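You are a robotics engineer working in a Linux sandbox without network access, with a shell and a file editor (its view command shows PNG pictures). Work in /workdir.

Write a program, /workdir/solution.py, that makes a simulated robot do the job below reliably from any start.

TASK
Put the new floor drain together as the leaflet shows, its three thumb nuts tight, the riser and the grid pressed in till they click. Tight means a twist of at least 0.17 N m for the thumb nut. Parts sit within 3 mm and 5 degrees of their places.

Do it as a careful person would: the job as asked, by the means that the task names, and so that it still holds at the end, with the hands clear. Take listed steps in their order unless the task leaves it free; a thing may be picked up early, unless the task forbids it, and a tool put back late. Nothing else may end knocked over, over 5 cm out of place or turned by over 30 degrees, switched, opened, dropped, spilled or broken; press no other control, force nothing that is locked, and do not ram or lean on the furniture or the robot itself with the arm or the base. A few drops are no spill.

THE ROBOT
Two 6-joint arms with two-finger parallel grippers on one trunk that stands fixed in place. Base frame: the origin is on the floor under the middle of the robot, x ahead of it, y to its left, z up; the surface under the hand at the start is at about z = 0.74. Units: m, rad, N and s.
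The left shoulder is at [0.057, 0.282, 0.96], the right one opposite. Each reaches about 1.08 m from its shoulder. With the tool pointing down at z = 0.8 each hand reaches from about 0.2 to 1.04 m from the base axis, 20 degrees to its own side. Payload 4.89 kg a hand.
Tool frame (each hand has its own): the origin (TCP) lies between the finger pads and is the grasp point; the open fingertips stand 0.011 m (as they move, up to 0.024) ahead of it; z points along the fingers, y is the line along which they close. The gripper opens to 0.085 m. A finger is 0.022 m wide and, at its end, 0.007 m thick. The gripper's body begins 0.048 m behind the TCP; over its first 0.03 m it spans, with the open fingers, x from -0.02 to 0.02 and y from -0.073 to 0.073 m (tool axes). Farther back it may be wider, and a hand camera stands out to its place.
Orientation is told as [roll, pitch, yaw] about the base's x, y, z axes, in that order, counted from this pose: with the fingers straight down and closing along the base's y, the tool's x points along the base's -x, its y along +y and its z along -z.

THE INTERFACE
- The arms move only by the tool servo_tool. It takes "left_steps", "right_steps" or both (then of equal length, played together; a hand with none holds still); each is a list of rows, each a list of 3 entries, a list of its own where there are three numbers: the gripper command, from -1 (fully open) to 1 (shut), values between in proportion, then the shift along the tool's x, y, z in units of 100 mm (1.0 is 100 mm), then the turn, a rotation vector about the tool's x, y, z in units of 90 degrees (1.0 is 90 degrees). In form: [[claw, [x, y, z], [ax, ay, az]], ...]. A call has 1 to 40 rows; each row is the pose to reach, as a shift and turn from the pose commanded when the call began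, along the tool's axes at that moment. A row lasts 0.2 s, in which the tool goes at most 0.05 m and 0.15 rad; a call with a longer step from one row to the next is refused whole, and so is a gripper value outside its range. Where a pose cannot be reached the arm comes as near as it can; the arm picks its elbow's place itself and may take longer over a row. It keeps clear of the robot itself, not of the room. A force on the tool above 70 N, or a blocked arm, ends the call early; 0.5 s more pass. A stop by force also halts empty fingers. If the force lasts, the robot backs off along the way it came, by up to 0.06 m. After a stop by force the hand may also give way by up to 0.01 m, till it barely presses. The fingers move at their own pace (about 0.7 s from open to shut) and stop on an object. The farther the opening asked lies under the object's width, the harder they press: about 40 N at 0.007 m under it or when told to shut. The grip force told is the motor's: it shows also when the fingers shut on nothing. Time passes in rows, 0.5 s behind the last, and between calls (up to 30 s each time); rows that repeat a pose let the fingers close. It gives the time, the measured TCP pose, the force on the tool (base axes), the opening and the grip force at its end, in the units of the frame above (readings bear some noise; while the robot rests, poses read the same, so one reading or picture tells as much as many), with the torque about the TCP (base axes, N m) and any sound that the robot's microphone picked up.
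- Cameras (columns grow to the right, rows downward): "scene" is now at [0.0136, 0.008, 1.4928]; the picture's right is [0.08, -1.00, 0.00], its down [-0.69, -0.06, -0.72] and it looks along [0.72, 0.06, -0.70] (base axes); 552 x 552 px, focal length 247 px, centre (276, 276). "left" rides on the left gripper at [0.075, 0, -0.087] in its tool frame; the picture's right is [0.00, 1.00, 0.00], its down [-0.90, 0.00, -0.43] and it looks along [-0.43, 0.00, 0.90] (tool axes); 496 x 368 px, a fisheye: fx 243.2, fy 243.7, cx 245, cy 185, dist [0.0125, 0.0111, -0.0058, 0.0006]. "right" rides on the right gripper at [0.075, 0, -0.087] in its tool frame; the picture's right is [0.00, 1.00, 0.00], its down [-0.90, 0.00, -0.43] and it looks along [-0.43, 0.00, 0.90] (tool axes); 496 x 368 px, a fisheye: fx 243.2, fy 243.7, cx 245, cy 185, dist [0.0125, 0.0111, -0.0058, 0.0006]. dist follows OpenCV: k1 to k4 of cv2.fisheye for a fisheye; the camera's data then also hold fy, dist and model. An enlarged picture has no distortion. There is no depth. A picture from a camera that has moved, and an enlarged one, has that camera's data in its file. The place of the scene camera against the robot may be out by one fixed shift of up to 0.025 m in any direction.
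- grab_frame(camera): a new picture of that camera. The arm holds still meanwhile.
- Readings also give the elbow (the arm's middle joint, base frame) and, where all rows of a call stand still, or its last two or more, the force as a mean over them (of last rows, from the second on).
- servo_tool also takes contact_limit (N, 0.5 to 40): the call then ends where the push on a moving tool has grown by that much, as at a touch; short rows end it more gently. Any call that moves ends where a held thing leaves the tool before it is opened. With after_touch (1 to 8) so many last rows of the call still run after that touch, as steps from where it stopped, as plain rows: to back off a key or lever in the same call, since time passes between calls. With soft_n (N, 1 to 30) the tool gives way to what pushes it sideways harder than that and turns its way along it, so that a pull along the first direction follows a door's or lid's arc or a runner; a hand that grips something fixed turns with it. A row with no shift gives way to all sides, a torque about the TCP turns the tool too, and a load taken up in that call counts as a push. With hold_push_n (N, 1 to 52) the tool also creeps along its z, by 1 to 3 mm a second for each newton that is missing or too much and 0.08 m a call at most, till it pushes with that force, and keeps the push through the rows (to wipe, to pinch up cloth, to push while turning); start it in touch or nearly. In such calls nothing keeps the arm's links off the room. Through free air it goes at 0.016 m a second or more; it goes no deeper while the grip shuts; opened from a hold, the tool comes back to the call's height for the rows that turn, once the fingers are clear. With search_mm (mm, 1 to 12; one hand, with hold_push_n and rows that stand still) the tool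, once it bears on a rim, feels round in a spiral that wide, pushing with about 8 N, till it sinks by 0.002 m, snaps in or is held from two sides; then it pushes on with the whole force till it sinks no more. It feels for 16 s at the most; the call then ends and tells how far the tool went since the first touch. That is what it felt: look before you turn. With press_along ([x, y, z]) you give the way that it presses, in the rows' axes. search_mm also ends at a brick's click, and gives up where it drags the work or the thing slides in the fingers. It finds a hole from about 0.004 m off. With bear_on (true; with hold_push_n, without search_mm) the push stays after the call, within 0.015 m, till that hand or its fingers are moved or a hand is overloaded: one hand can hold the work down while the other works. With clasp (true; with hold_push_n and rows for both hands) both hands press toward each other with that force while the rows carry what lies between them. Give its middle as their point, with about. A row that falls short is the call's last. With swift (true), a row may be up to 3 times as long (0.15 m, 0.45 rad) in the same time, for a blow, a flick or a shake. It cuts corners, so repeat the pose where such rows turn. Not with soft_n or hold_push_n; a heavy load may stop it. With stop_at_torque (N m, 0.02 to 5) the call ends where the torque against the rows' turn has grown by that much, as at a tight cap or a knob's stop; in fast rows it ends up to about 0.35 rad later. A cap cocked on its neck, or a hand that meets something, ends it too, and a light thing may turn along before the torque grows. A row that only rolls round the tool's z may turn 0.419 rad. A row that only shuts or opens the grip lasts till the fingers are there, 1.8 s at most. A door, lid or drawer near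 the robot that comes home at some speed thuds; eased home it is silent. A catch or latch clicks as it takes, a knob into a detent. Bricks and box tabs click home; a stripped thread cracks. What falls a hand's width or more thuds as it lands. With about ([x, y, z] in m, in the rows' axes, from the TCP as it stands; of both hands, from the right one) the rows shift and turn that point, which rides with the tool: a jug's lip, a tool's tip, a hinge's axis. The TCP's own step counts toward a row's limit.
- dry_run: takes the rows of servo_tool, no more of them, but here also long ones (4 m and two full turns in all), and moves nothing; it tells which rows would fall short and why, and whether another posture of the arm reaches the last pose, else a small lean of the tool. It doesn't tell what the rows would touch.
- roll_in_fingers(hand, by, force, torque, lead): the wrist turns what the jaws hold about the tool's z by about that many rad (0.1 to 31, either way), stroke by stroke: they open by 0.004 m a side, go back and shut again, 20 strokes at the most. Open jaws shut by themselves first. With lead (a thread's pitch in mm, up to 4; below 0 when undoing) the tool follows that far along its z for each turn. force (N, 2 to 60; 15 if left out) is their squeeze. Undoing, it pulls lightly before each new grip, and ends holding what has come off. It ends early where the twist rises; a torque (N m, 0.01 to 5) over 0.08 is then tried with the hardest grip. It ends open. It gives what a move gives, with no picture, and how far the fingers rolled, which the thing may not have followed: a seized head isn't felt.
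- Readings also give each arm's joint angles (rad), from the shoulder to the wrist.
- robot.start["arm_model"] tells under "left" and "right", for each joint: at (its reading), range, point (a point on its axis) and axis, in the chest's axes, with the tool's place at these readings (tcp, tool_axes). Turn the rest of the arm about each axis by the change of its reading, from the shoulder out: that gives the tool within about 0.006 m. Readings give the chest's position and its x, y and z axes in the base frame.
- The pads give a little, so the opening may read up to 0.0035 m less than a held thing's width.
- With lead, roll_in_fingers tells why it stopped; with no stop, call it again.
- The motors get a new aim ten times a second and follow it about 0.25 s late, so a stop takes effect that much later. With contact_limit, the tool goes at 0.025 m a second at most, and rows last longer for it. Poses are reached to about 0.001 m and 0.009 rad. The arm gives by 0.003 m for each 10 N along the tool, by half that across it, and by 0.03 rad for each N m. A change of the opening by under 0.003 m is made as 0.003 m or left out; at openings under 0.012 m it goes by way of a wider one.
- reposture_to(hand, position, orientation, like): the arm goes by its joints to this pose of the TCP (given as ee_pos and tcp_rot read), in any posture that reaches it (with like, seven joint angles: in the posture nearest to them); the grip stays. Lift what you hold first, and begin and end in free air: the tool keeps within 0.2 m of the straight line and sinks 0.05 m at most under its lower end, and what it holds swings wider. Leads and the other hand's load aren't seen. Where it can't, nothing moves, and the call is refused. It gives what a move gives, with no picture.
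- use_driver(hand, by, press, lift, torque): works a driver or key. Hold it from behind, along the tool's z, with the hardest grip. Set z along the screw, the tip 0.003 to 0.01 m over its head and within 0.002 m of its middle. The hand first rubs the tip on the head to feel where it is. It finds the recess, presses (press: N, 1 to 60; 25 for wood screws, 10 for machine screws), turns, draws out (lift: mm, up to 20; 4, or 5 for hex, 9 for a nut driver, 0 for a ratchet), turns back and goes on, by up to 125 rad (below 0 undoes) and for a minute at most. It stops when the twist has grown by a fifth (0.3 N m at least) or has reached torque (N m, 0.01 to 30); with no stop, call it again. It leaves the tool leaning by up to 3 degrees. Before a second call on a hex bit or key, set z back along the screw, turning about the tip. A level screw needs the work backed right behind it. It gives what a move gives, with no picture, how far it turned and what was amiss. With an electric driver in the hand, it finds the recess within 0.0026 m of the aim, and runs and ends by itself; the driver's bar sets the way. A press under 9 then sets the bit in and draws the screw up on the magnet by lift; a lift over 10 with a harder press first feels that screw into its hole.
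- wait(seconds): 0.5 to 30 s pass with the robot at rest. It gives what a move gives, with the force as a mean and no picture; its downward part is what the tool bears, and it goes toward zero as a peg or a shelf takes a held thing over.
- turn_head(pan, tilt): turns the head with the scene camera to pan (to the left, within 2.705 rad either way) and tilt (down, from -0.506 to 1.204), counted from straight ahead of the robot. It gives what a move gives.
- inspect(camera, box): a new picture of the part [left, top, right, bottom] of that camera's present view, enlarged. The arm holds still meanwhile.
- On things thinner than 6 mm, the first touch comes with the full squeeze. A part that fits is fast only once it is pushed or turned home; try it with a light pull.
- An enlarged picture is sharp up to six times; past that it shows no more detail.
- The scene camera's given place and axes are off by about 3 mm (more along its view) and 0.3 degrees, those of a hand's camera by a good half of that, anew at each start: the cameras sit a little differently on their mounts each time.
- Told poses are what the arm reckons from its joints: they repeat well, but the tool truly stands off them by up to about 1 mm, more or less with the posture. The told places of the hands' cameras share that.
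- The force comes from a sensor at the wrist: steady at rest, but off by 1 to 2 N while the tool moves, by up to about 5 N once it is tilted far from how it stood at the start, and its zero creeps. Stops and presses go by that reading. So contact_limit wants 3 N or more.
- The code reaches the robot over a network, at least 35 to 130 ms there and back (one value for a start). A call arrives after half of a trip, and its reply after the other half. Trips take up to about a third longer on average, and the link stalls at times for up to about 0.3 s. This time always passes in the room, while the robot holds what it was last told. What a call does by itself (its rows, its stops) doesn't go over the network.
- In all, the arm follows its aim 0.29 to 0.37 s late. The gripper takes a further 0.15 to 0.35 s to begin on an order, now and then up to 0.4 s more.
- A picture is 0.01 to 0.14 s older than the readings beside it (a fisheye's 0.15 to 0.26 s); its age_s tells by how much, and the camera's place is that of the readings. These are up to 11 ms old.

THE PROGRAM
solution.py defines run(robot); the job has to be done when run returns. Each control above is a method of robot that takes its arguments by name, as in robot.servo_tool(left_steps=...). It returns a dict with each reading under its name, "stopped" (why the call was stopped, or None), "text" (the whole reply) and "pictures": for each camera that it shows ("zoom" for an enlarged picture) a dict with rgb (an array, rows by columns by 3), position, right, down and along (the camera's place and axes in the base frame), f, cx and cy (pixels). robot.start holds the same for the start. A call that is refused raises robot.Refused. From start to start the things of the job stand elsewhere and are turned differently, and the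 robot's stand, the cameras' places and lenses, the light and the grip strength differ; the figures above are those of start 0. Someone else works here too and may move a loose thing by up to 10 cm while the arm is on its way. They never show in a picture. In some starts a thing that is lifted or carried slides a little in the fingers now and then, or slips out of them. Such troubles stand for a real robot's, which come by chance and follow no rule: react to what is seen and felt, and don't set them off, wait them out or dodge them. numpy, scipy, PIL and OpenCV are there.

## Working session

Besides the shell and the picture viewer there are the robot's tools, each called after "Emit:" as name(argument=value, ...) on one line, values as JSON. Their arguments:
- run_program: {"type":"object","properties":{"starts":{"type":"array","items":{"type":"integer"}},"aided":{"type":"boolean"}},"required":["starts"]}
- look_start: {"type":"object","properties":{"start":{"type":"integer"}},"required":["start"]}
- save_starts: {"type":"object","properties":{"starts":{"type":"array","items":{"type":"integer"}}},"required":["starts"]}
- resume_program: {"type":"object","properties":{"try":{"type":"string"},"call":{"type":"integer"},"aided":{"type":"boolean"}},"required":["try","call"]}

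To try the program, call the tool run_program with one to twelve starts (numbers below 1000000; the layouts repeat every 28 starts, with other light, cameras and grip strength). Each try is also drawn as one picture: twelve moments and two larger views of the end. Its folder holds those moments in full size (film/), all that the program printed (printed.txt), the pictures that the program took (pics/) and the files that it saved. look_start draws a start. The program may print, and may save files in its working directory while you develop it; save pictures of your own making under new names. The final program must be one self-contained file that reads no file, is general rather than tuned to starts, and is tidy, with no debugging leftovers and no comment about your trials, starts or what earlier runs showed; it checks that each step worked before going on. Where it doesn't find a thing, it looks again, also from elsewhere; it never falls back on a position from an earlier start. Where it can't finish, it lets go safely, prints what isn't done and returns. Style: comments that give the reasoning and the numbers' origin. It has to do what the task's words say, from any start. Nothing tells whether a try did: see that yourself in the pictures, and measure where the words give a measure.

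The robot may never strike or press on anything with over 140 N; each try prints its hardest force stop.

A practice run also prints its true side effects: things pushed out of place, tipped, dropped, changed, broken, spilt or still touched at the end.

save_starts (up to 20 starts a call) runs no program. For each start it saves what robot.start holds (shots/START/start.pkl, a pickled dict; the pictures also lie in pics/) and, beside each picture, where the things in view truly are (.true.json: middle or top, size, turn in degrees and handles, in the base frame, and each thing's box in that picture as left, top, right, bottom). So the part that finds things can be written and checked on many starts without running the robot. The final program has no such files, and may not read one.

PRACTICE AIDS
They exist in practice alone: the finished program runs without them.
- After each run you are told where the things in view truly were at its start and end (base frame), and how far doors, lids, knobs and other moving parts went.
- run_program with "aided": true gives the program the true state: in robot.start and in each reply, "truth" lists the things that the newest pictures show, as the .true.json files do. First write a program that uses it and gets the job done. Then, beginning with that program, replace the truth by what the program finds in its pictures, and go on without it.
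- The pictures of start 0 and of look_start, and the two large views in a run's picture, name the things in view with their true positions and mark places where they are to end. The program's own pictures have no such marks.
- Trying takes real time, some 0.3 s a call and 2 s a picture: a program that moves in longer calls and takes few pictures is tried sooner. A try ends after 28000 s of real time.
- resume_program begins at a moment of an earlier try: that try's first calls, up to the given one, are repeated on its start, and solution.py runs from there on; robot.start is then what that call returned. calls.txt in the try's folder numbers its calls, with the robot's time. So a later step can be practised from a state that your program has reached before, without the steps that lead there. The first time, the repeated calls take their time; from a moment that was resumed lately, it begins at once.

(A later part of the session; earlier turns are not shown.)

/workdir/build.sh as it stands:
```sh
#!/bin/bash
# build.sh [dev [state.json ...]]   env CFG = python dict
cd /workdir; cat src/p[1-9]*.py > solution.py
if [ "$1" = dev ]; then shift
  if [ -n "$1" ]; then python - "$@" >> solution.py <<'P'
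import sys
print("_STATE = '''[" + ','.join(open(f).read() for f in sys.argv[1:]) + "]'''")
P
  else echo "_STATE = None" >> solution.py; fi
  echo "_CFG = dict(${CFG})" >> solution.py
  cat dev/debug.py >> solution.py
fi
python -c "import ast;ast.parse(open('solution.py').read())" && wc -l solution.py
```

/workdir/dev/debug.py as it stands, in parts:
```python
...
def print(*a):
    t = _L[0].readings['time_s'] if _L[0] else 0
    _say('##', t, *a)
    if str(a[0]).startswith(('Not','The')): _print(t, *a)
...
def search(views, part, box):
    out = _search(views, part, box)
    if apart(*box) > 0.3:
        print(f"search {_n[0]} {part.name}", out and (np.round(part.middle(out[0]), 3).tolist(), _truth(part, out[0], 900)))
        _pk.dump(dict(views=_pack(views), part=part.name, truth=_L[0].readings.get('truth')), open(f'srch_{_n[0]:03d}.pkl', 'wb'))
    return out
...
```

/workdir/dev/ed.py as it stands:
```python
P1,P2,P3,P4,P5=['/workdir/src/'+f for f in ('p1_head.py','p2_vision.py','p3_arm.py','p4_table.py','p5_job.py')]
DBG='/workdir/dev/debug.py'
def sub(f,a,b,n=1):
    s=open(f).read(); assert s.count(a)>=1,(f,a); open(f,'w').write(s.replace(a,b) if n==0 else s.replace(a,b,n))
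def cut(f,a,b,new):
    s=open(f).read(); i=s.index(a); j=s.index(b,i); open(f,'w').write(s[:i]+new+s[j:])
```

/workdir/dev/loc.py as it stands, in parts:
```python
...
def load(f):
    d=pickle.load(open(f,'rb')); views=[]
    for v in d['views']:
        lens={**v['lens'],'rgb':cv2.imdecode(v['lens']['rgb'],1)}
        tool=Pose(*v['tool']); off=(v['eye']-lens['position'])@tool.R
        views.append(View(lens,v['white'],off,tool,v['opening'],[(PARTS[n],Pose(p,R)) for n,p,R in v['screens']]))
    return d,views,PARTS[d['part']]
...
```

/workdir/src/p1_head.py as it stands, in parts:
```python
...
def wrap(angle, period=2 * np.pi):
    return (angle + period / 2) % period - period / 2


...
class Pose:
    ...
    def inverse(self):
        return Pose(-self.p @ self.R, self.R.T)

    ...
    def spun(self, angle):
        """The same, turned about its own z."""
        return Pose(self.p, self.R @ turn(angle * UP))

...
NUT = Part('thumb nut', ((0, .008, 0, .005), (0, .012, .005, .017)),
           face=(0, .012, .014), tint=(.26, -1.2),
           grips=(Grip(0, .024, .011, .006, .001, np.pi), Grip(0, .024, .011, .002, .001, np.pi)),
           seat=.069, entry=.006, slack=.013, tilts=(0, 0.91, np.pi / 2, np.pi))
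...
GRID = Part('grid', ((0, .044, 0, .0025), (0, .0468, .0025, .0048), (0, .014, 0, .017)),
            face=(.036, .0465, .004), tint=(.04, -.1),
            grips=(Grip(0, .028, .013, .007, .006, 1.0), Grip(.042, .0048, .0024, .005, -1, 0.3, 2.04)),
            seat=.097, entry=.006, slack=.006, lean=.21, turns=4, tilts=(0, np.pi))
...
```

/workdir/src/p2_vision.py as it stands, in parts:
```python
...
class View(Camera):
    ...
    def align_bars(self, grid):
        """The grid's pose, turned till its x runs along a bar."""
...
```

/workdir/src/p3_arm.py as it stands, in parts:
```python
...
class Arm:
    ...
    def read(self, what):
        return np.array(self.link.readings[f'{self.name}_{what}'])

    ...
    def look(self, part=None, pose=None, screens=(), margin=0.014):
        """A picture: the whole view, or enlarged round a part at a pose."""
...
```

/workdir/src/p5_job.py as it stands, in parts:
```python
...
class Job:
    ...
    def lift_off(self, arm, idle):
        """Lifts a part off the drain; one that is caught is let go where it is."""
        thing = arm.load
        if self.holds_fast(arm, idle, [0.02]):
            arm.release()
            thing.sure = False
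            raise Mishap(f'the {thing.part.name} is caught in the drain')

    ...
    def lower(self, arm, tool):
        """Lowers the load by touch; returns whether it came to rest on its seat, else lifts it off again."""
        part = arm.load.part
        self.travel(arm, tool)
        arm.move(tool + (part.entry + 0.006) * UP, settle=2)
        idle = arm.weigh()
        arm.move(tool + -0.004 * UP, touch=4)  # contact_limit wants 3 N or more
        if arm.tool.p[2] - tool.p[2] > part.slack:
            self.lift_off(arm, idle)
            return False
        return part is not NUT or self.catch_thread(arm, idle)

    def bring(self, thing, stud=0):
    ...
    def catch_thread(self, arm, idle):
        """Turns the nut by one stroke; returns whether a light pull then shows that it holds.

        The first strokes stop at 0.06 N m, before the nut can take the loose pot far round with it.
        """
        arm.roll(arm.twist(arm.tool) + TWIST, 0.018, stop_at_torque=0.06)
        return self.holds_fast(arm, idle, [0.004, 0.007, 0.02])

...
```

```bash
cd /workdir && python - <<'E'
exec(open('/workdir/dev/ed.py').read())
sub(P5, '''        if arm.tool.p[2] - tool.p[2] > part.slack:
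            self.lift_off(arm, idle)
            return False
        return part is not NUT or self.catch_thread(arm, idle)
''', '''        if arm.tool.p[2] - tool.p[2] > part.slack or (part is GRID and self.is_skewed(arm)):
            self.lift_off(arm, idle)
            return False
        return part is not NUT or self.catch_thread(arm, idle)

    def is_skewed(self, arm):
        """Whether the held grid's bars are off square: by 2 degrees, or after two tries by 4 of the task's 5.

        It may have turned in the fingers since it was lined up, and once pressed in it stays as it is.
        """
        grid = arm.load.pose
        skew = wrap(arm.look(GRID, grid).align_bars(grid).yaw - self.pot.yaw, np.pi / 2)
        return abs(skew) > (0.035 if len(arm.load.vantages) < 3 else 0.07)
''')
s=open('dev/debug.py').read()
s+='''_lower = Job.lower
def _skewlower(self, arm, tool):
    if _CFG.get('skew') and arm.load.part is GRID and len(arm.load.vantages) <= _CFG['skew']:
        angle = np.radians([6, -3, 10][len(arm.load.vantages) % 3]); print('REHEARSED SKEW', np.degrees(angle))
        tool = (tool * arm.hold).spun(angle) * arm.hold.inverse(); arm.hold = arm.hold.spun(-angle)
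    return _lower(self, arm, tool)
Job.lower = _skewlower
'''
open('dev/debug.py','w').write(s)
E
for f in $(ls -d runs/05[0-4]_start*); do n=$(grep -h ">> .* fit_grid" $f/log.txt 2>/dev/null | head -1); [ -n "$n" ] && echo $f $n; done | tail -20
```

```text
runs/051_start228 ## 724.4 >> 365 fit_grid
runs/051_start229 ## 981.0 >> 488 fit_grid
runs/051_start230 ## 716.3 >> 362 fit_grid
runs/051_start231 ## 839.1 >> 463 fit_grid
runs/051_start232 ## 756.0 >> 383 fit_grid
runs/051_start233 ## 717.7 >> 354 fit_grid
runs/051_start242 ## 703.5 >> 342 fit_grid
runs/051_start243 ## 677.4 >> 344 fit_grid
runs/054_start253 ## 764.6 >> 393 fit_grid
runs/054_start257 ## 691.6 >> 361 fit_grid
runs/054_start259 ## 726.3 >> 368 fit_grid
runs/054_start262 ## 750.5 >> 374 fit_grid
runs/054_start263 ## 764.7 >> 376 fit_grid
runs/054_start264 ## 807.3 >> 402 fit_grid
runs/054_start265 ## 701.0 >> 356 fit_grid
runs/054_start266 ## 751.6 >> 387 fit_grid
runs/054_start267 ## 696.1 >> 353 fit_grid
runs/054_start268 ## 995.9 >> 522 fit_grid
runs/054_start269 ## 849.0 >> 429 fit_grid
runs/054_start270 ## 827.5 >> 410 fit_grid
```

```bash
cd /workdir && CFG="skew=2" ./build.sh dev runs/054_start257/state_361.json runs/054_start268/state_522.json runs/054_start265/state_356.json runs/051_start243/state_344.json
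```

```text
2086 solution.py
```

Emit:
resume_program(try="054_start257", call=361, aided=true)

```text
start 257: the program ran to its end; ended at 835 s after 88 calls; force stops 0; side effects: none; picture: runs/063_start257/film.png
truly, at the start (base frame, m): drain pot middle [0.856, 0.016, 0.777], turned -99.0 degrees; trap cup middle [0.73, 0.193, 0.762], turned -118.0 degrees; flange seal middle [0.887, -0.174, 0.754], turned -98.0 degrees; clamp ring middle [0.741, 0.347, 0.756], turned -88.0 degrees; hair sieve middle [0.879, 0.306, 0.754], turned -4.0 degrees; thumb nut middle [0.613, 0.299, 0.748], turned -27.0 degrees; thumb nut middle [0.65, 0.202, 0.748], turned -32.0 degrees; thumb nut middle [0.689, -0.004, 0.748], turned 19.0 degrees; drain riser middle [0.697, -0.29, 0.782], turned 85.0 degrees; drain grid middle [0.678, -0.137, 0.748], turned 81.0 degrees; ring rest middle [0.741, 0.347, 0.746], turned -88.0 degrees
truly, at the end (base frame, m): drain pot middle [0.84, 0.024, 0.777], turned -122.0 degrees; trap cup middle [0.831, 0.03, 0.766], turned -140.0 degrees; clamp ring middle [0.83, 0.03, 0.805], turned -123.0 degrees; hair sieve middle [0.83, 0.03, 0.82], turned -27.0 degrees; thumb nut middle [0.828, -0.034, 0.817], turned 84.0 degrees; thumb nut middle [0.887, 0.06, 0.817], turned 1.0 degrees; thumb nut middle [0.776, 0.065, 0.817], turned 172.0 degrees; drain riser middle [0.831, 0.03, 0.8], turned 45.0 degrees; drain grid middle [0.831, 0.03, 0.846], turned 58.0 degrees; ring rest middle [0.741, 0.347, 0.746], turned -88.0 degrees
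828.2 The grid has clicked in.
835.4 The drain is put together.
```

Emit:
resume_program(try="054_start265", call=356, aided=true)

```text
start 265: the program ran to its end; ended at 767 s after 49 calls; force stops 0; side effects: none; picture: runs/064_start265/film.png
truly, at the start (base frame, m): drain pot middle [0.751, 0.034, 0.777], turned -95.0 degrees; trap cup middle [0.895, 0.012, 0.762], turned 104.0 degrees; flange seal middle [0.869, -0.207, 0.754], turned -71.0 degrees; clamp ring middle [0.769, 0.267, 0.756], turned -98.0 degrees; hair sieve middle [0.972, 0.223, 0.754], turned -16.0 degrees; thumb nut middle [0.626, 0.193, 0.748], turned -72.0 degrees; thumb nut middle [0.611, -0.045, 0.748], turned 0.0 degrees; thumb nut middle [0.693, -0.162, 0.748], turned 49.0 degrees; drain riser middle [0.709, -0.282, 0.782], turned 178.0 degrees; drain grid middle [0.761, -0.484, 0.748], turned 103.0 degrees; ring rest middle [0.769, 0.267, 0.746], turned -98.0 degrees; seal rest middle [0.869, -0.207, 0.746], turned -71.0 degrees
truly, at the end (base frame, m): drain pot middle [0.754, 0.032, 0.777], turned -99.0 degrees; trap cup middle [0.743, 0.034, 0.766], turned 103.0 degrees; clamp ring middle [0.743, 0.034, 0.805], turned -100.0 degrees; hair sieve middle [0.743, 0.034, 0.82], turned -35.0 degrees; thumb nut middle [0.784, 0.083, 0.817], turned 6.0 degrees; thumb nut middle [0.68, 0.045, 0.817], turned 139.0 degrees; thumb nut middle [0.766, -0.026, 0.817], turned -155.0 degrees; drain riser middle [0.743, 0.034, 0.8], turned -111.0 degrees; drain grid middle [0.743, 0.034, 0.846], turned 171.0 degrees; ring rest middle [0.769, 0.267, 0.746], turned -98.0 degrees
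760.0 The grid has clicked in.
766.6 The drain is put together.
```

Emit:
resume_program(try="051_start243", call=344, aided=true)

```text
start 243: the program ran to its end; ended at 737 s after 48 calls; force stops 0; side effects: none; picture: runs/065_start243/film.png
truly, at the start (base frame, m): drain pot middle [0.775, -0.015, 0.777], turned -87.0 degrees; trap cup middle [0.696, 0.142, 0.762], turned 133.0 degrees; flange seal middle [0.819, -0.192, 0.754], turned -89.0 degrees; clamp ring middle [0.79, 0.313, 0.756], turned -56.0 degrees; hair sieve middle [0.823, 0.138, 0.754], turned 175.0 degrees; thumb nut middle [0.971, 0.055, 0.748], turned 75.0 degrees; thumb nut middle [0.641, 0.02, 0.748], turned 105.0 degrees; thumb nut middle [0.613, 0.095, 0.748], turned 92.0 degrees; drain riser middle [0.668, -0.229, 0.782], turned -55.0 degrees; drain grid middle [0.802, -0.414, 0.748], turned 78.0 degrees; ring rest middle [0.79, 0.313, 0.746], turned -56.0 degrees; seal rest middle [0.819, -0.192, 0.746], turned -89.0 degrees
truly, at the end (base frame, m): drain pot middle [0.775, -0.017, 0.777], turned -92.0 degrees; trap cup middle [0.764, -0.016, 0.766], turned 131.0 degrees; clamp ring middle [0.763, -0.017, 0.805], turned -91.0 degrees; hair sieve middle [0.764, -0.017, 0.82], turned 172.0 degrees; thumb nut middle [0.793, -0.073, 0.817], turned -30.0 degrees; thumb nut middle [0.699, -0.014, 0.817], turned 19.0 degrees; thumb nut middle [0.798, 0.037, 0.817], turned -48.0 degrees; drain riser middle [0.763, -0.017, 0.8], turned -77.0 degrees; drain grid middle [0.763, -0.017, 0.846], turned 88.0 degrees; ring rest middle [0.789, 0.313, 0.746], turned -56.0 degrees; seal rest middle [0.82, -0.195, 0.746], turned -88.0 degrees
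730.8 The grid has clicked in.
737.2 The drain is put together.
```

```bash
cd /workdir && for f in runs/06[3-5]_start*; do echo == $f; grep -h "bars\|REHEARSED\|afresh\|pull\|Traceback\|click" $f/log.txt | cut -c1-120; done
```

```text
== runs/063_start257
## 699.3 bars 80.8 err [0.2 0.2 0.2] tilt 0 yaw 81.0
## 709.7 Looking afresh: the fingers missed the grid.
## 757.1 bars 81.2 err [0.4 0.1 0.8] tilt 0 yaw 81.0
## 767.2 bars 81.0 err [0.3 0.2 0.3] tilt 0 yaw 81.0
## 786.9 bars 58.1 err [-0.3 -0.2 -0.6] tilt 0 yaw 58.0
## 786.9 REHEARSED SKEW -3.0000000000000004
## 792.5 bars 54.8 err [-0.8  0.2 -0.1] tilt 0 yaw 55.0
## 795.1 pull False (-0.0, -0.3) [(-0.1, -0.1)]
## 804.3 bars 54.5 err [-0.2 -0.1 -0.6] tilt 1 yaw 54.0
## 804.3 REHEARSED SKEW 10.0
## 810.2 bars 68.2 err [ 0.  -0.2 -0.4] tilt 1 yaw 68.0
## 812.7 pull False (-0.2, -0.1) [(-0.2, -0.0)]
## 817.6 bars 68.1 err [-0.2  0.7  0.1] tilt 1 yaw -22.0
## 824.6 bars 58.1 err [-0.2  0.4 -0.2] tilt 1 yaw 58.0
## 828.2 The grid has clicked in.
== runs/064_start265
## 708.6 bars 12.5 err [ 0.6 -0.1  0.2] tilt 0 yaw 103.0
## 729.6 bars 80.2 err [-0.6 -0.4  0. ] tilt 0 yaw 170.0
## 729.6 REHEARSED SKEW -3.0000000000000004
## 735.1 bars 77.6 err [-0.7 -0.2 -0.5] tilt 0 yaw 168.0
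## 737.7 pull False (-0.0, -0.0) [(0.3, -0.1)]
## 740.7 bars 77.6 err [-0.7 -0.2 -0. ] tilt 0 yaw 168.0
## 740.7 REHEARSED SKEW 10.0
## 746.7 bars 1.2 err [ 0.   0.1 -0.7] tilt 1 yaw -179.0
## 749.3 pull False (-0.2, 0.2) [(0.5, 0.4)]
## 752.5 bars 0.7 err [-0.1 -0.3 -0. ] tilt 0 yaw -179.0
## 758.1 bars 80.9 err [ 0.6 -0.3 -0.6] tilt 0 yaw 171.0
## 760.0 The grid has clicked in.
== runs/065_start243
## 681.7 bars 78.2 err [-0.3  0.  -0.3] tilt 0 yaw 78.0
## 701.1 bars 88.0 err [ 0.2 -0.  -0.2] tilt 0 yaw 88.0
## 701.1 REHEARSED SKEW -3.0000000000000004
## 706.6 bars 84.3 err [-0.  -0.8 -0.8] tilt 0 yaw 84.0
## 709.2 pull False (0.2, 0.1) [(-0.1, -0.1)]
## 712.0 bars 84.8 err [-0.2 -0.5 -1.1] tilt 0 yaw 84.0
## 712.0 REHEARSED SKEW 10.0
## 717.4 bars 7.2 err [-0.3  0.2 -0.4] tilt 0 yaw 97.0
## 720.0 pull False (-0.3, -0.3) [(-0.1, -0.2)]
## 723.2 bars 7.4 err [-0.5 -0.9  0.2] tilt 0 yaw 97.0
## 728.9 bars 87.9 err [-0.1 -0.2 -0.2] tilt 0 yaw 88.0
## 730.8 The grid has clicked in.
```

```bash
cd /workdir && ./build.sh && awk 'length>120' solution.py; cp solution.py dev/final_066.py; rm -rf src_bak8; cp -r src src_bak8; diff dev/final_062.py solution.py; grep -n "open(\|truth\|_CFG" solution.py | head
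```

```text
1881 solution.py
1575c1575
<         if arm.tool.p[2] - tool.p[2] > part.slack:
---
>         if arm.tool.p[2] - tool.p[2] > part.slack or (part is GRID and self.is_skewed(arm)):
1578a1579,1587
> 
>     def is_skewed(self, arm):
>         """Whether the held grid's bars are off square: by 2 degrees, or after two tries by 4 of the task's 5.
> 
>         It may have turned in the fingers since it was lined up, and once pressed in it stays as it is.
>         """
>         grid = arm.load.pose
>         skew = wrap(arm.look(GRID, grid).align_bars(grid).yaw - self.pot.yaw, np.pi / 2)
>         return abs(skew) > (0.035 if len(arm.load.vantages) < 3 else 0.07)
```

Emit:
run_program(starts=[5024,5025,5026,5027,5028,5029,5030,5031,5032,5033,5034,5036])

```text
start 5024: the program ran to its end; ended at 951 s after 508 calls; force stops 0; side effects: none; picture: runs/066_start5024/film.png
truly, at the start (base frame, m): drain pot middle [0.737, 0.104, 0.777], turned -94.0 degrees; trap cup middle [0.94, 0.089, 0.762], turned -35.0 degrees; flange seal middle [0.875, -0.225, 0.754], turned -117.0 degrees; clamp ring middle [0.741, 0.309, 0.756], turned -91.0 degrees; hair sieve middle [0.952, -0.087, 0.754], turned -179.0 degrees; thumb nut middle [0.608, 0.168, 0.748], turned -15.0 degrees; thumb nut middle [0.869, 0.331, 0.748], turned 77.0 degrees; thumb nut middle [0.664, -0.082, 0.748], turned 72.0 degrees; drain riser middle [0.674, -0.242, 0.782], turned 176.0 degrees; drain grid middle [0.79, -0.39, 0.748], turned 114.0 degrees; ring rest middle [0.741, 0.309, 0.746], turned -91.0 degrees
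truly, at the end (base frame, m): drain pot middle [0.739, 0.102, 0.777], turned -106.0 degrees; trap cup middle [0.728, 0.104, 0.766], turned -37.0 degrees; clamp ring middle [0.728, 0.105, 0.805], turned -106.0 degrees; hair sieve middle [0.728, 0.105, 0.82], turned -165.0 degrees; thumb nut middle [0.666, 0.122, 0.817], turned 132.0 degrees; thumb nut middle [0.774, 0.15, 0.817], turned 35.0 degrees; thumb nut middle [0.744, 0.043, 0.817], turned -160.0 degrees; drain riser middle [0.728, 0.105, 0.8], turned -118.0 degrees; drain grid middle [0.728, 0.105, 0.846], turned 165.0 degrees; ring rest middle [0.741, 0.309, 0.746], turned -91.0 degrees
Looking afresh: the seal slipped out of the fingers.
Looking afresh: the thumb nut slipped out of the fingers.
A thumb nut is tight, at 0.33 N m.
A thumb nut is tight, at 0.27 N m.
A thumb nut is tight, at 0.30 N m.
The riser has clicked in.
The grid has clicked in.
The drain is put together.

start 5025: the program ran to its end; ended at 810 s after 431 calls; force stops 0; side effects: none; picture: runs/066_start5025/film.png
truly, at the start (base frame, m): drain pot middle [0.751, 0.034, 0.777], turned -95.0 degrees; trap cup middle [0.895, 0.012, 0.762], turned 104.0 degrees; flange seal middle [0.869, -0.207, 0.754], turned -71.0 degrees; clamp ring middle [0.769, 0.267, 0.756], turned -98.0 degrees; hair sieve middle [0.972, 0.223, 0.754], turned -16.0 degrees; thumb nut middle [0.626, 0.193, 0.748], turned -72.0 degrees; thumb nut middle [0.611, -0.045, 0.748], turned 0.0 degrees; thumb nut middle [0.693, -0.162, 0.748], turned 49.0 degrees; drain riser middle [0.709, -0.282, 0.782], turned 178.0 degrees; drain grid middle [0.761, -0.484, 0.748], turned 103.0 degrees; ring rest middle [0.769, 0.267, 0.746],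 turned -98.0 degrees; seal rest middle [0.869, -0.207, 0.746], turned -71.0 degrees
truly, at the end (base frame, m): drain pot middle [0.758, 0.029, 0.777], turned -101.0 degrees; trap cup middle [0.746, 0.031, 0.766], turned 114.0 degrees; flange seal middle [0.747, 0.03, 0.798], turned -93.0 degrees; clamp ring middle [0.747, 0.031, 0.805], turned -102.0 degrees; hair sieve middle [0.747, 0.031, 0.82], turned -36.0 degrees; thumb nut middle [0.788, 0.079, 0.817], turned 26.0 degrees; thumb nut middle [0.684, 0.043, 0.817], turned 137.0 degrees; thumb nut middle [0.768, -0.03, 0.817], turned -166.0 degrees; drain riser middle [0.747, 0.031, 0.8], turned -113.0 degrees; drain grid middle [0.747, 0.031, 0.846], turned 170.0 degrees; ring rest middle [0.769, 0.267, 0.746], turned -98.0 degrees
Looking afresh: the fingers missed the trap cup.
A thumb nut is tight, at 0.28 N m.
A thumb nut is tight, at 0.31 N m.
A thumb nut is tight, at 0.29 N m.
The riser has clicked in.
The grid has clicked in.
The drain is put together.

start 5026: the program ran to its end; ended at 909 s after 479 calls; force stops 0; side effects: none; picture: runs/066_start5026/film.png
truly, at the start (base frame, m): drain pot middle [0.818, -0.11, 0.777], turned 10.0 degrees; trap cup middle [0.967, -0.136, 0.762], turned -12.0 degrees; flange seal middle [0.91, -0.298, 0.754], turned -92.0 degrees; clamp ring middle [0.843, 0.224, 0.756], turned -109.0 degrees; hair sieve middle [0.974, 0.013, 0.754], turned -4.0 degrees; thumb nut middle [0.675, 0.057, 0.748], turned -53.0 degrees; thumb nut middle [0.66, -0.182, 0.748], turned 134.0 degrees; thumb nut middle [0.687, 0.154, 0.748], turned -145.0 degrees; drain riser middle [0.67, -0.365, 0.782], turned -15.0 degrees; drain grid middle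 [0.961, -0.495, 0.748], turned 69.0 degrees; seal rest middle [0.91, -0.298, 0.746], turned -92.0 degrees; ring rest middle [0.843, 0.224, 0.746], turned -109.0 degrees
truly, at the end (base frame, m): drain pot middle [0.792, -0.085, 0.777], turned 5.0 degrees; trap cup middle [0.793, -0.096, 0.766], turned 57.0 degrees; clamp ring middle [0.793, -0.096, 0.805], turned -115.0 degrees; hair sieve middle [0.792, -0.097, 0.82], turned -18.0 degrees; thumb nut middle [0.845, -0.06, 0.817], turned 66.0 degrees; thumb nut middle [0.735, -0.069, 0.817], turned -118.0 degrees; thumb nut middle [0.798, -0.16, 0.817], turned -17.0 degrees; drain riser middle [0.793, -0.096, 0.8], turned 60.0 degrees; drain grid middle [0.793, -0.096, 0.846], turned 95.0 degrees; ring rest middle [0.843, 0.224, 0.746], turned -109.0 degrees
Looking afresh: the fingers met something on their way to the trap cup.
Looking afresh: the thumb nut is not where it was.
Looking afresh: the thumb nut is not where it was last seen.
A thumb nut is tight, at 0.30 N m.
A thumb nut is tight, at 0.26 N m.
A thumb nut is tight, at 0.28 N m.
The riser has clicked in.
The grid has clicked in.
The drain is put together.

start 5027: the program ran to its end; ended at 853 s after 460 calls; force stops 0; side effects: none; picture: runs/066_start5027/film.png
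truly, at the start (base frame, m): drain pot middle [0.675, -0.074, 0.777], turned -1.0 degrees; trap cup middle [0.627, 0.34, 0.762], turned -82.0 degrees; flange seal middle [0.755, -0.246, 0.754], turned -87.0 degrees; clamp ring middle [0.751, 0.291, 0.756], turned -88.0 degrees; hair sieve middle [0.961, 0.189, 0.754], turned 177.0 degrees; thumb nut middle [0.89, 0.089, 0.748], turned 124.0 degrees; thumb nut middle [0.705, 0.135, 0.748], turned 146.0 degrees; thumb nut middle [0.769, 0.146, 0.748], turned 121.0 degrees; drain riser middle [0.844, -0.03, 0.782], turned -148.0 degrees; drain grid middle [0.718, -0.48, 0.748], turned 52.0 degrees; seal rest middle [0.755, -0.246, 0.746], turned -87.0 degrees; ring rest middle [0.751, 0.291, 0.746], turned -88.0 degrees
truly, at the end (base frame, m): drain pot middle [0.6, -0.1, 0.777], turned -112.0 degrees; trap cup middle [0.59, -0.095, 0.766], turned 136.0 degrees; clamp ring middle [0.589, -0.096, 0.805], turned 128.0 degrees; hair sieve middle [0.589, -0.095, 0.82], turned 155.0 degrees; thumb nut middle [0.598, -0.159, 0.817], turned -118.0 degrees; thumb nut middle [0.64, -0.056, 0.817], turned 112.0 degrees; thumb nut middle [0.53, -0.071, 0.817], turned -141.0 degrees; drain riser middle [0.589, -0.096, 0.8], turned -108.0 degrees; drain grid middle [0.589, -0.096, 0.846], turned 68.0 degrees; ring rest middle [0.751, 0.291, 0.746], turned -88.0 degrees; seal rest middle [0.755, -0.246, 0.746], turned -87.0 degrees
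Looking afresh: the fingers missed the thumb nut.
Looking afresh: a nut is not to be seen on its stud.
A thumb nut is tight, at 0.26 N m.
A thumb nut is tight, at 0.34 N m.
A thumb nut is tight, at 0.27 N m.
The riser has clicked in.
The grid has clicked in.
The drain is put together.

start 5028: the program ran to its end; ended at 845 s after 451 calls; force stops 0; side effects: none; picture: runs/066_start5028/film.png
truly, at the start (base frame, m): drain pot middle [0.769, 0.04, 0.777], turned -90.0 degrees; trap cup middle [0.64, 0.198, 0.762], turned 123.0 degrees; flange seal middle [0.901, -0.191, 0.754], turned -80.0 degrees; clamp ring middle [0.727, 0.344, 0.756], turned -83.0 degrees; hair sieve middle [0.946, 0.014, 0.754], turned 89.0 degrees; thumb nut middle [0.634, 0.087, 0.748], turned 167.0 degrees; thumb nut middle [0.8, 0.172, 0.748], turned -35.0 degrees; thumb nut middle [0.919, -0.082, 0.748], turned 55.0 degrees; drain riser middle [0.712, -0.266, 0.782], turned -4.0 degrees; drain grid middle [0.852, -0.384, 0.748], turned 156.0 degrees; ring rest middle [0.727, 0.344, 0.746], turned -83.0 degrees
truly, at the end (base frame, m): drain pot middle [0.77, 0.041, 0.777], turned -93.0 degrees; trap cup middle [0.759, 0.041, 0.766], turned 140.0 degrees; clamp ring middle [0.759, 0.041, 0.805], turned -92.0 degrees; hair sieve middle [0.759, 0.042, 0.82], turned 117.0 degrees; thumb nut middle [0.695, 0.044, 0.817], turned 149.0 degrees; thumb nut middle [0.793, 0.095, 0.817], turned 85.0 degrees; thumb nut middle [0.788, -0.016, 0.817], turned 128.0 degrees; drain riser middle [0.759, 0.041, 0.8], turned -5.0 degrees; drain grid middle [0.759, 0.041, 0.846], turned 177.0 degrees; ring rest middle [0.727, 0.344, 0.746], turned -83.0 degrees
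A thumb nut is tight, at 0.29 N m.
A thumb nut is tight, at 0.31 N m.
A thumb nut is tight, at 0.29 N m.
Looking afresh: the riser is not where it was.
The riser has clicked in.
The grid has clicked in.
The drain is put together.

start 5029: the program ran to its end; ended at 1273 s after 661 calls; force stops 0; side effects: none; picture: runs/066_start5029/film.png
truly, at the start (base frame, m): drain pot middle [0.796, 0.082, 0.777], turned -90.0 degrees; trap cup middle [0.741, 0.236, 0.762], turned -98.0 degrees; flange seal middle [0.931, -0.126, 0.754], turned -116.0 degrees; clamp ring middle [0.781, 0.407, 0.756], turned -57.0 degrees; hair sieve middle [1.028, 0.273, 0.754], turned -155.0 degrees; thumb nut middle [0.879, 0.199, 0.748], turned -170.0 degrees; thumb nut middle [0.813, -0.043, 0.748], turned 89.0 degrees; thumb nut middle [0.722, -0.057, 0.748], turned -114.0 degrees; drain riser middle [0.732, -0.407, 0.782], turned -51.0 degrees; drain grid middle [0.952, -0.315, 0.748], turned -42.0 degrees
truly, at the end (base frame, m): drain pot middle [0.754, 0.134, 0.777], turned -174.0 degrees; trap cup middle [0.754, 0.146, 0.766], turned 179.0 degrees; clamp ring middle [0.753, 0.146, 0.805], turned -174.0 degrees; hair sieve middle [0.753, 0.145, 0.82], turned -169.0 degrees; thumb nut middle [0.812, 0.12, 0.817], turned 151.0 degrees; thumb nut middle [0.746, 0.209, 0.817], turned -136.0 degrees; thumb nut middle [0.702, 0.108, 0.817], turned -136.0 degrees; drain riser middle [0.753, 0.146, 0.8], turned -25.0 degrees; drain grid middle [0.753, 0.146, 0.846], turned 6.0 degrees; ring rest middle [0.781, 0.407, 0.746], turned -57.0 degrees
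Looking afresh: the fingers missed the thumb nut.
Looking afresh: the thumb nut is not where it was last seen.
Looking afresh: the thumb nut is not where it was.
Looking afresh: the thumb nut is not where it was last seen.
Looking afresh: the thumb nut is not where it was last seen.
Looking afresh: the thumb nut is not where it was last seen.
Looking afresh: the thumb nut is not where it was last seen.
Looking afresh: the thumb nut is not where it was last seen.
Looking afresh: the thumb nut is not where it was last seen.
Looking afresh: the thumb nut is not where it was last seen.
A thumb nut is tight, at 0.29 N m.
A thumb nut is tight, at 0.36 N m.
A thumb nut is tight, at 0.30 N m.
The riser has clicked in.
The grid has clicked in.
The drain is put together.

start 5030: the program ran to its end; ended at 734 s after 379 calls; force stops 0; side effects: none; picture: runs/066_start5030/film.png
truly, at the start (base frame, m): drain pot middle [0.819, 0.063, 0.777], turned -86.0 degrees; trap cup middle [0.632, 0.267, 0.762], turned 82.0 degrees; flange seal middle [0.827, -0.117, 0.754], turned -90.0 degrees; clamp ring middle [0.74, 0.423, 0.756], turned -72.0 degrees; hair sieve middle [0.839, 0.253, 0.754], turned -153.0 degrees; thumb nut middle [0.666, -0.076, 0.748], turned -34.0 degrees; thumb nut middle [0.736, 0.292, 0.748], turned 137.0 degrees; thumb nut middle [0.682, 0.014, 0.748], turned -165.0 degrees; drain riser middle [0.665, -0.165, 0.782], turned -90.0 degrees; drain grid middle [0.795, -0.266, 0.748], turned -160.0 degrees; seal rest middle [0.827, -0.117, 0.746], turned -90.0 degrees; ring rest middle [0.74, 0.423, 0.746], turned -72.0 degrees
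truly, at the end (base frame, m): drain pot middle [0.817, 0.053, 0.777], turned -98.0 degrees; trap cup middle [0.807, 0.055, 0.766], turned 72.0 degrees; flange seal middle [0.806, 0.055, 0.798], turned -107.0 degrees; clamp ring middle [0.806, 0.055, 0.805], turned -97.0 degrees; hair sieve middle [0.807, 0.055, 0.82], turned -171.0 degrees; thumb nut middle [0.831, -0.005, 0.817], turned 116.0 degrees; thumb nut middle [0.845, 0.105, 0.817], turned -146.0 degrees; thumb nut middle [0.743, 0.063, 0.817], turned -24.0 degrees; drain riser middle [0.806, 0.055, 0.8], turned -117.0 degrees; drain grid middle [0.806, 0.055, 0.846], turned 172.0 degrees; ring rest middle [0.74, 0.423, 0.746], turned -72.0 degrees
A thumb nut is tight, at 0.28 N m.
A thumb nut is tight, at 0.31 N m.
A thumb nut is tight, at 0.27 N m.
The riser has clicked in.
The grid has clicked in.
The drain is put together.

start 5031: the program ran to its end; ended at 831 s after 447 calls; force stops 0; side effects: none; picture: runs/066_start5031/film.png
truly, at the start (base frame, m): drain pot middle [0.775, -0.015, 0.777], turned -87.0 degrees; trap cup middle [0.696, 0.142, 0.762], turned 133.0 degrees; flange seal middle [0.819, -0.192, 0.754], turned -89.0 degrees; clamp ring middle [0.79, 0.313, 0.756], turned -56.0 degrees; hair sieve middle [0.823, 0.138, 0.754], turned 175.0 degrees; thumb nut middle [0.971, 0.055, 0.748], turned 75.0 degrees; thumb nut middle [0.641, 0.02, 0.748], turned 105.0 degrees; thumb nut middle [0.613, 0.095, 0.748], turned 92.0 degrees; drain riser middle [0.668, -0.229, 0.782], turned -55.0 degrees; drain grid middle [0.802, -0.414, 0.748], turned 78.0 degrees; seal rest middle [0.819, -0.192, 0.746], turned -89.0 degrees; ring rest middle [0.79, 0.313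, 0.746], turned -56.0 degrees
truly, at the end (base frame, m): drain pot middle [0.78, -0.019, 0.777], turned -96.0 degrees; trap cup middle [0.769, -0.018, 0.766], turned 134.0 degrees; clamp ring middle [0.769, -0.018, 0.805], turned -97.0 degrees; hair sieve middle [0.769, -0.018, 0.82], turned 169.0 degrees; thumb nut middle [0.795, -0.076, 0.817], turned 121.0 degrees; thumb nut middle [0.705, -0.011, 0.817], turned -147.0 degrees; thumb nut middle [0.807, 0.034, 0.817], turned -164.0 degrees; drain riser middle [0.769, -0.018, 0.8], turned -83.0 degrees; drain grid middle [0.769, -0.018, 0.846], turned 83.0 degrees; ring rest middle [0.79, 0.313, 0.746], turned -56.0 degrees; seal rest middle [0.819, -0.192, 0.746], turned -89.0 degrees
Looking afresh: the fingers missed the thumb nut.
Looking afresh: the thumb nut is not where it was last seen.
A thumb nut is tight, at 0.26 N m.
A thumb nut is tight, at 0.31 N m.
A thumb nut is tight, at 0.28 N m.
The riser has clicked in.
The grid has clicked in.
The drain is put together.

start 5032: the program ran to its end; ended at 873 s after 466 calls; force stops 0; side effects: none; picture: runs/066_start5032/film.png
truly, at the start (base frame, m): drain pot middle [0.817, -0.107, 0.777], turned -99.0 degrees; trap cup middle [0.833, 0.062, 0.762], turned -124.0 degrees; flange seal middle [0.948, -0.309, 0.754], turned -70.0 degrees; clamp ring middle [0.848, 0.212, 0.756], turned -94.0 degrees; hair sieve middle [0.965, 0.06, 0.754], turned 105.0 degrees; thumb nut middle [0.713, 0.12, 0.748], turned -140.0 degrees; thumb nut middle [0.657, 0.061, 0.748], turned -103.0 degrees; thumb nut middle [0.708, 0.014, 0.748], turned -20.0 degrees; drain riser middle [0.7, -0.328, 0.782], turned 93.0 degrees; drain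 grid middle [0.835, -0.541, 0.748], turned 16.0 degrees; ring rest middle [0.848, 0.212, 0.746], turned -94.0 degrees
truly, at the end (base frame, m): drain pot middle [0.799, -0.093, 0.777], turned -107.0 degrees; trap cup middle [0.789, -0.09, 0.766], turned -177.0 degrees; clamp ring middle [0.789, -0.09, 0.805], turned -106.0 degrees; hair sieve middle [0.789, -0.09, 0.82], turned 88.0 degrees; thumb nut middle [0.835, -0.046, 0.817], turned -89.0 degrees; thumb nut middle [0.803, -0.152, 0.817], turned -169.0 degrees; thumb nut middle [0.727, -0.072, 0.817], turned 92.0 degrees; drain riser middle [0.789, -0.09, 0.8], turned 164.0 degrees; drain grid middle [0.789, -0.09, 0.846], turned 73.0 degrees; ring rest middle [0.848, 0.212, 0.746], turned -94.0 degrees
Looking afresh: the seal slipped out of the fingers.
A thumb nut is tight, at 0.26 N m.
A thumb nut is tight, at 0.27 N m.
A thumb nut is tight, at 0.30 N m.
The riser has clicked in.
Looking afresh: the fingers missed the grid.
The grid has clicked in.
The drain is put together.

start 5033: the program ran to its end; ended at 1069 s after 546 calls; force stops 0; side effects: none; picture: runs/066_start5033/film.png
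truly, at the start (base frame, m): drain pot middle [0.787, -0.066, 0.777], turned 20.0 degrees; trap cup middle [0.977, -0.06, 0.762], turned -94.0 degrees; flange seal middle [0.947, -0.274, 0.754], turned -117.0 degrees; clamp ring middle [0.82, 0.255, 0.756], turned -83.0 degrees; hair sieve middle [0.981, 0.096, 0.754], turned -144.0 degrees; thumb nut middle [0.638, -0.137, 0.748], turned -136.0 degrees; thumb nut middle [0.863, 0.141, 0.748], turned 172.0 degrees; thumb nut middle [0.771, -0.213, 0.748], turned 33.0 degrees; drain riser middle [0.709, -0.335, 0.782], turned 179.0 degrees; drain grid middle [0.82, -0.497, 0.748], turned 28.0 degrees; ring rest middle [0.82, 0.255, 0.746], turned -83.0 degrees
truly, at the end (base frame, m): drain pot middle [0.79, -0.069, 0.777], turned 15.0 degrees; trap cup middle [0.793, -0.081, 0.766], turned -99.0 degrees; clamp ring middle [0.793, -0.08, 0.805], turned -105.0 degrees; hair sieve middle [0.793, -0.081, 0.82], turned -159.0 degrees; thumb nut middle [0.731, -0.064, 0.817], turned -7.0 degrees; thumb nut middle [0.838, -0.035, 0.817], turned -81.0 degrees; thumb nut middle [0.809, -0.142, 0.817], turned -134.0 degrees; drain riser middle [0.793, -0.08, 0.8], turned 163.0 degrees; drain grid middle [0.793, -0.08, 0.846], turned 14.0 degrees; ring rest middle [0.82, 0.255, 0.746], turned -83.0 degrees
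Looking afresh: the thumb nut slipped out of the fingers.
Looking afresh: the thumb nut is not where it was.
Looking afresh: the thumb nut is not where it was last seen.
A thumb nut is tight, at 0.31 N m.
A thumb nut is tight, at 0.29 N m.
A thumb nut is tight, at 0.34 N m.
Looking afresh: the riser is not where it was last seen.
The riser has clicked in.
The grid has clicked in.
The drain is put together.

start 5034: the program ran to its end; ended at 801 s after 432 calls; force stops 0; side effects: none; picture: runs/066_start5034/film.png
truly, at the start (base frame, m): drain pot middle [0.868, 0.08, 0.777], turned -179.0 degrees; trap cup middle [0.834, 0.247, 0.762], turned -21.0 degrees; flange seal middle [0.875, -0.131, 0.754], turned -99.0 degrees; clamp ring middle [0.769, 0.427, 0.756], turned -83.0 degrees; hair sieve middle [0.984, 0.333, 0.754], turned -11.0 degrees; thumb nut middle [0.745, 0.011, 0.748], turned -126.0 degrees; thumb nut middle [0.737, -0.055, 0.748], turned 93.0 degrees; thumb nut middle [0.707, 0.117, 0.748], turned 88.0 degrees; drain riser middle [0.674, -0.336, 0.782], turned 36.0 degrees; drain grid middle [0.863, -0.329, 0.748], turned -43.0 degrees; seal rest middle [0.875, -0.131, 0.746], turned -99.0 degrees; ring rest middle [0.769, 0.427, 0.746], turned -83.0 degrees
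truly, at the end (base frame, m): drain pot middle [0.809, 0.058, 0.777], turned 172.0 degrees; trap cup middle [0.81, 0.069, 0.766], turned -56.0 degrees; flange seal middle [0.81, 0.069, 0.798], turned -106.0 degrees; clamp ring middle [0.81, 0.069, 0.805], turned -67.0 degrees; hair sieve middle [0.81, 0.069, 0.82], turned -32.0 degrees; thumb nut middle [0.751, 0.045, 0.817], turned 73.0 degrees; thumb nut middle [0.861, 0.03, 0.817], turned -98.0 degrees; thumb nut middle [0.819, 0.133, 0.817], turned 16.0 degrees; drain riser middle [0.81, 0.069, 0.8], turned 59.0 degrees; drain grid middle [0.81, 0.069, 0.846], turned -8.0 degrees; ring rest middle [0.769, 0.427, 0.746], turned -83.0 degrees
Looking afresh: the seal slipped out of the fingers.
Looking afresh: the right hand was stopped: stopped in row 1 (right hand): the held thing left the tool; the commanded pose is now the measured one.
A thumb nut is tight, at 0.26 N m.
A thumb nut is tight, at 0.28 N m.
A thumb nut is tight, at 0.30 N m.
The riser has clicked in.
The grid has clicked in.
The drain is put together.

start 5036: the program ran to its end; ended at 847 s after 448 calls; force stops 0; side effects: none; picture: runs/066_start5036/film.png
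truly, at the start (base frame, m): drain pot middle [0.843, 0.099, 0.777], turned 90.0 degrees; trap cup middle [0.976, 0.162, 0.762], turned -94.0 degrees; flange seal middle [0.863, -0.123, 0.754], turned -64.0 degrees; clamp ring middle [0.705, 0.358, 0.756], turned -121.0 degrees; hair sieve middle [1.016, 0.323, 0.754], turned 84.0 degrees; thumb nut middle [0.719, 0.067, 0.748], turned 47.0 degrees; thumb nut middle [0.614, 0.007, 0.748], turned 150.0 degrees; thumb nut middle [0.709, -0.008, 0.748], turned -72.0 degrees; drain riser middle [0.673, -0.201, 0.782], turned 40.0 degrees; drain grid middle [0.831, -0.311, 0.748], turned -140.0 degrees; ring rest middle [0.705, 0.358, 0.746], turned -121.0 degrees; seal rest middle [0.863, -0.123, 0.746], turned -64.0 degrees
truly, at the end (base frame, m): drain pot middle [0.739, 0.158, 0.777], turned 87.0 degrees; trap cup middle [0.75, 0.158, 0.766], turned -80.0 degrees; flange seal middle [0.751, 0.157, 0.798], turned -57.0 degrees; clamp ring middle [0.75, 0.158, 0.805], turned -153.0 degrees; hair sieve middle [0.75, 0.158, 0.82], turned 70.0 degrees; thumb nut middle [0.715, 0.104, 0.817], turned -152.0 degrees; thumb nut middle [0.722, 0.215, 0.817], turned -56.0 degrees; thumb nut middle [0.814, 0.154, 0.817], turned 92.0 degrees; drain riser middle [0.75, 0.158, 0.8], turned 57.0 degrees; drain grid middle [0.75, 0.158, 0.846], turned -93.0 degrees; ring rest middle [0.705, 0.358, 0.746], turned -121.0 degrees
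Looking afresh: the fingers met something on their way to the trap cup.
A thumb nut is tight, at 0.27 N m.
A thumb nut is tight, at 0.26 N m.
A thumb nut is tight, at 0.29 N m.
The riser has clicked in.
The grid has clicked in.
The drain is put together.
```

```bash
cd /workdir && cat > dev/sheet.py <<'E'
import sys, glob, cv2, numpy as np, re
run, lo, hi, out = sys.argv[1], int(sys.argv[2]), int(sys.argv[3]), sys.argv[4]
kinds = sys.argv[5] if len(sys.argv) > 5 else 'zoom'
fs=[f for f in sorted(glob.glob(f'runs/{run}/pics/*.png')) if lo<=int(re.search(r'/(\d+)_\w+\.png',f).group(1))<=hi and re.search(kinds,f.split('/')[-1])]
ims=[]
for f in fs:
    im=cv2.resize(cv2.imread(f),(200,200)); cv2.putText(im,f.split('/')[-1][:5],(3,15),0,.5,(0,0,255),2); ims.append(im)
ims+= [np.zeros((200,200,3),np.uint8)]*(-len(ims)%9)
cv2.imwrite(out,np.vstack([np.hstack(ims[i:i+9]) for i in range(0,len(ims),9)])); print(len(fs))
E
ls runs/066_start5029/pics | grep "_left.png" | tr '\n' ' '; echo; ls runs/066_start5027/pics | grep "_left.png" | tr '\n' ' '; python dev/sheet.py 066_start5029 230 480 pics/s5029.jpg;  python dev/sheet.py 066_start5027 100 310 pics/s5027.jpg
```

```text
000_left.png 003_left.png 006_left.png 208_left.png 244_left.png 246_left.png 263_left.png 265_left.png 343_left.png 345_left.png 361_left.png 363_left.png 379_left.png 381_left.png 397_left.png 399_left.png 415_left.png 417_left.png 440_left.png 442_left.png 466_left.png 468_left.png 484_left.png 486_left.png 
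000_left.png 003_left.png 006_left.png 157_left.png 160_left.png 211_left.png 307_left.png 309_left.png 44
40
```

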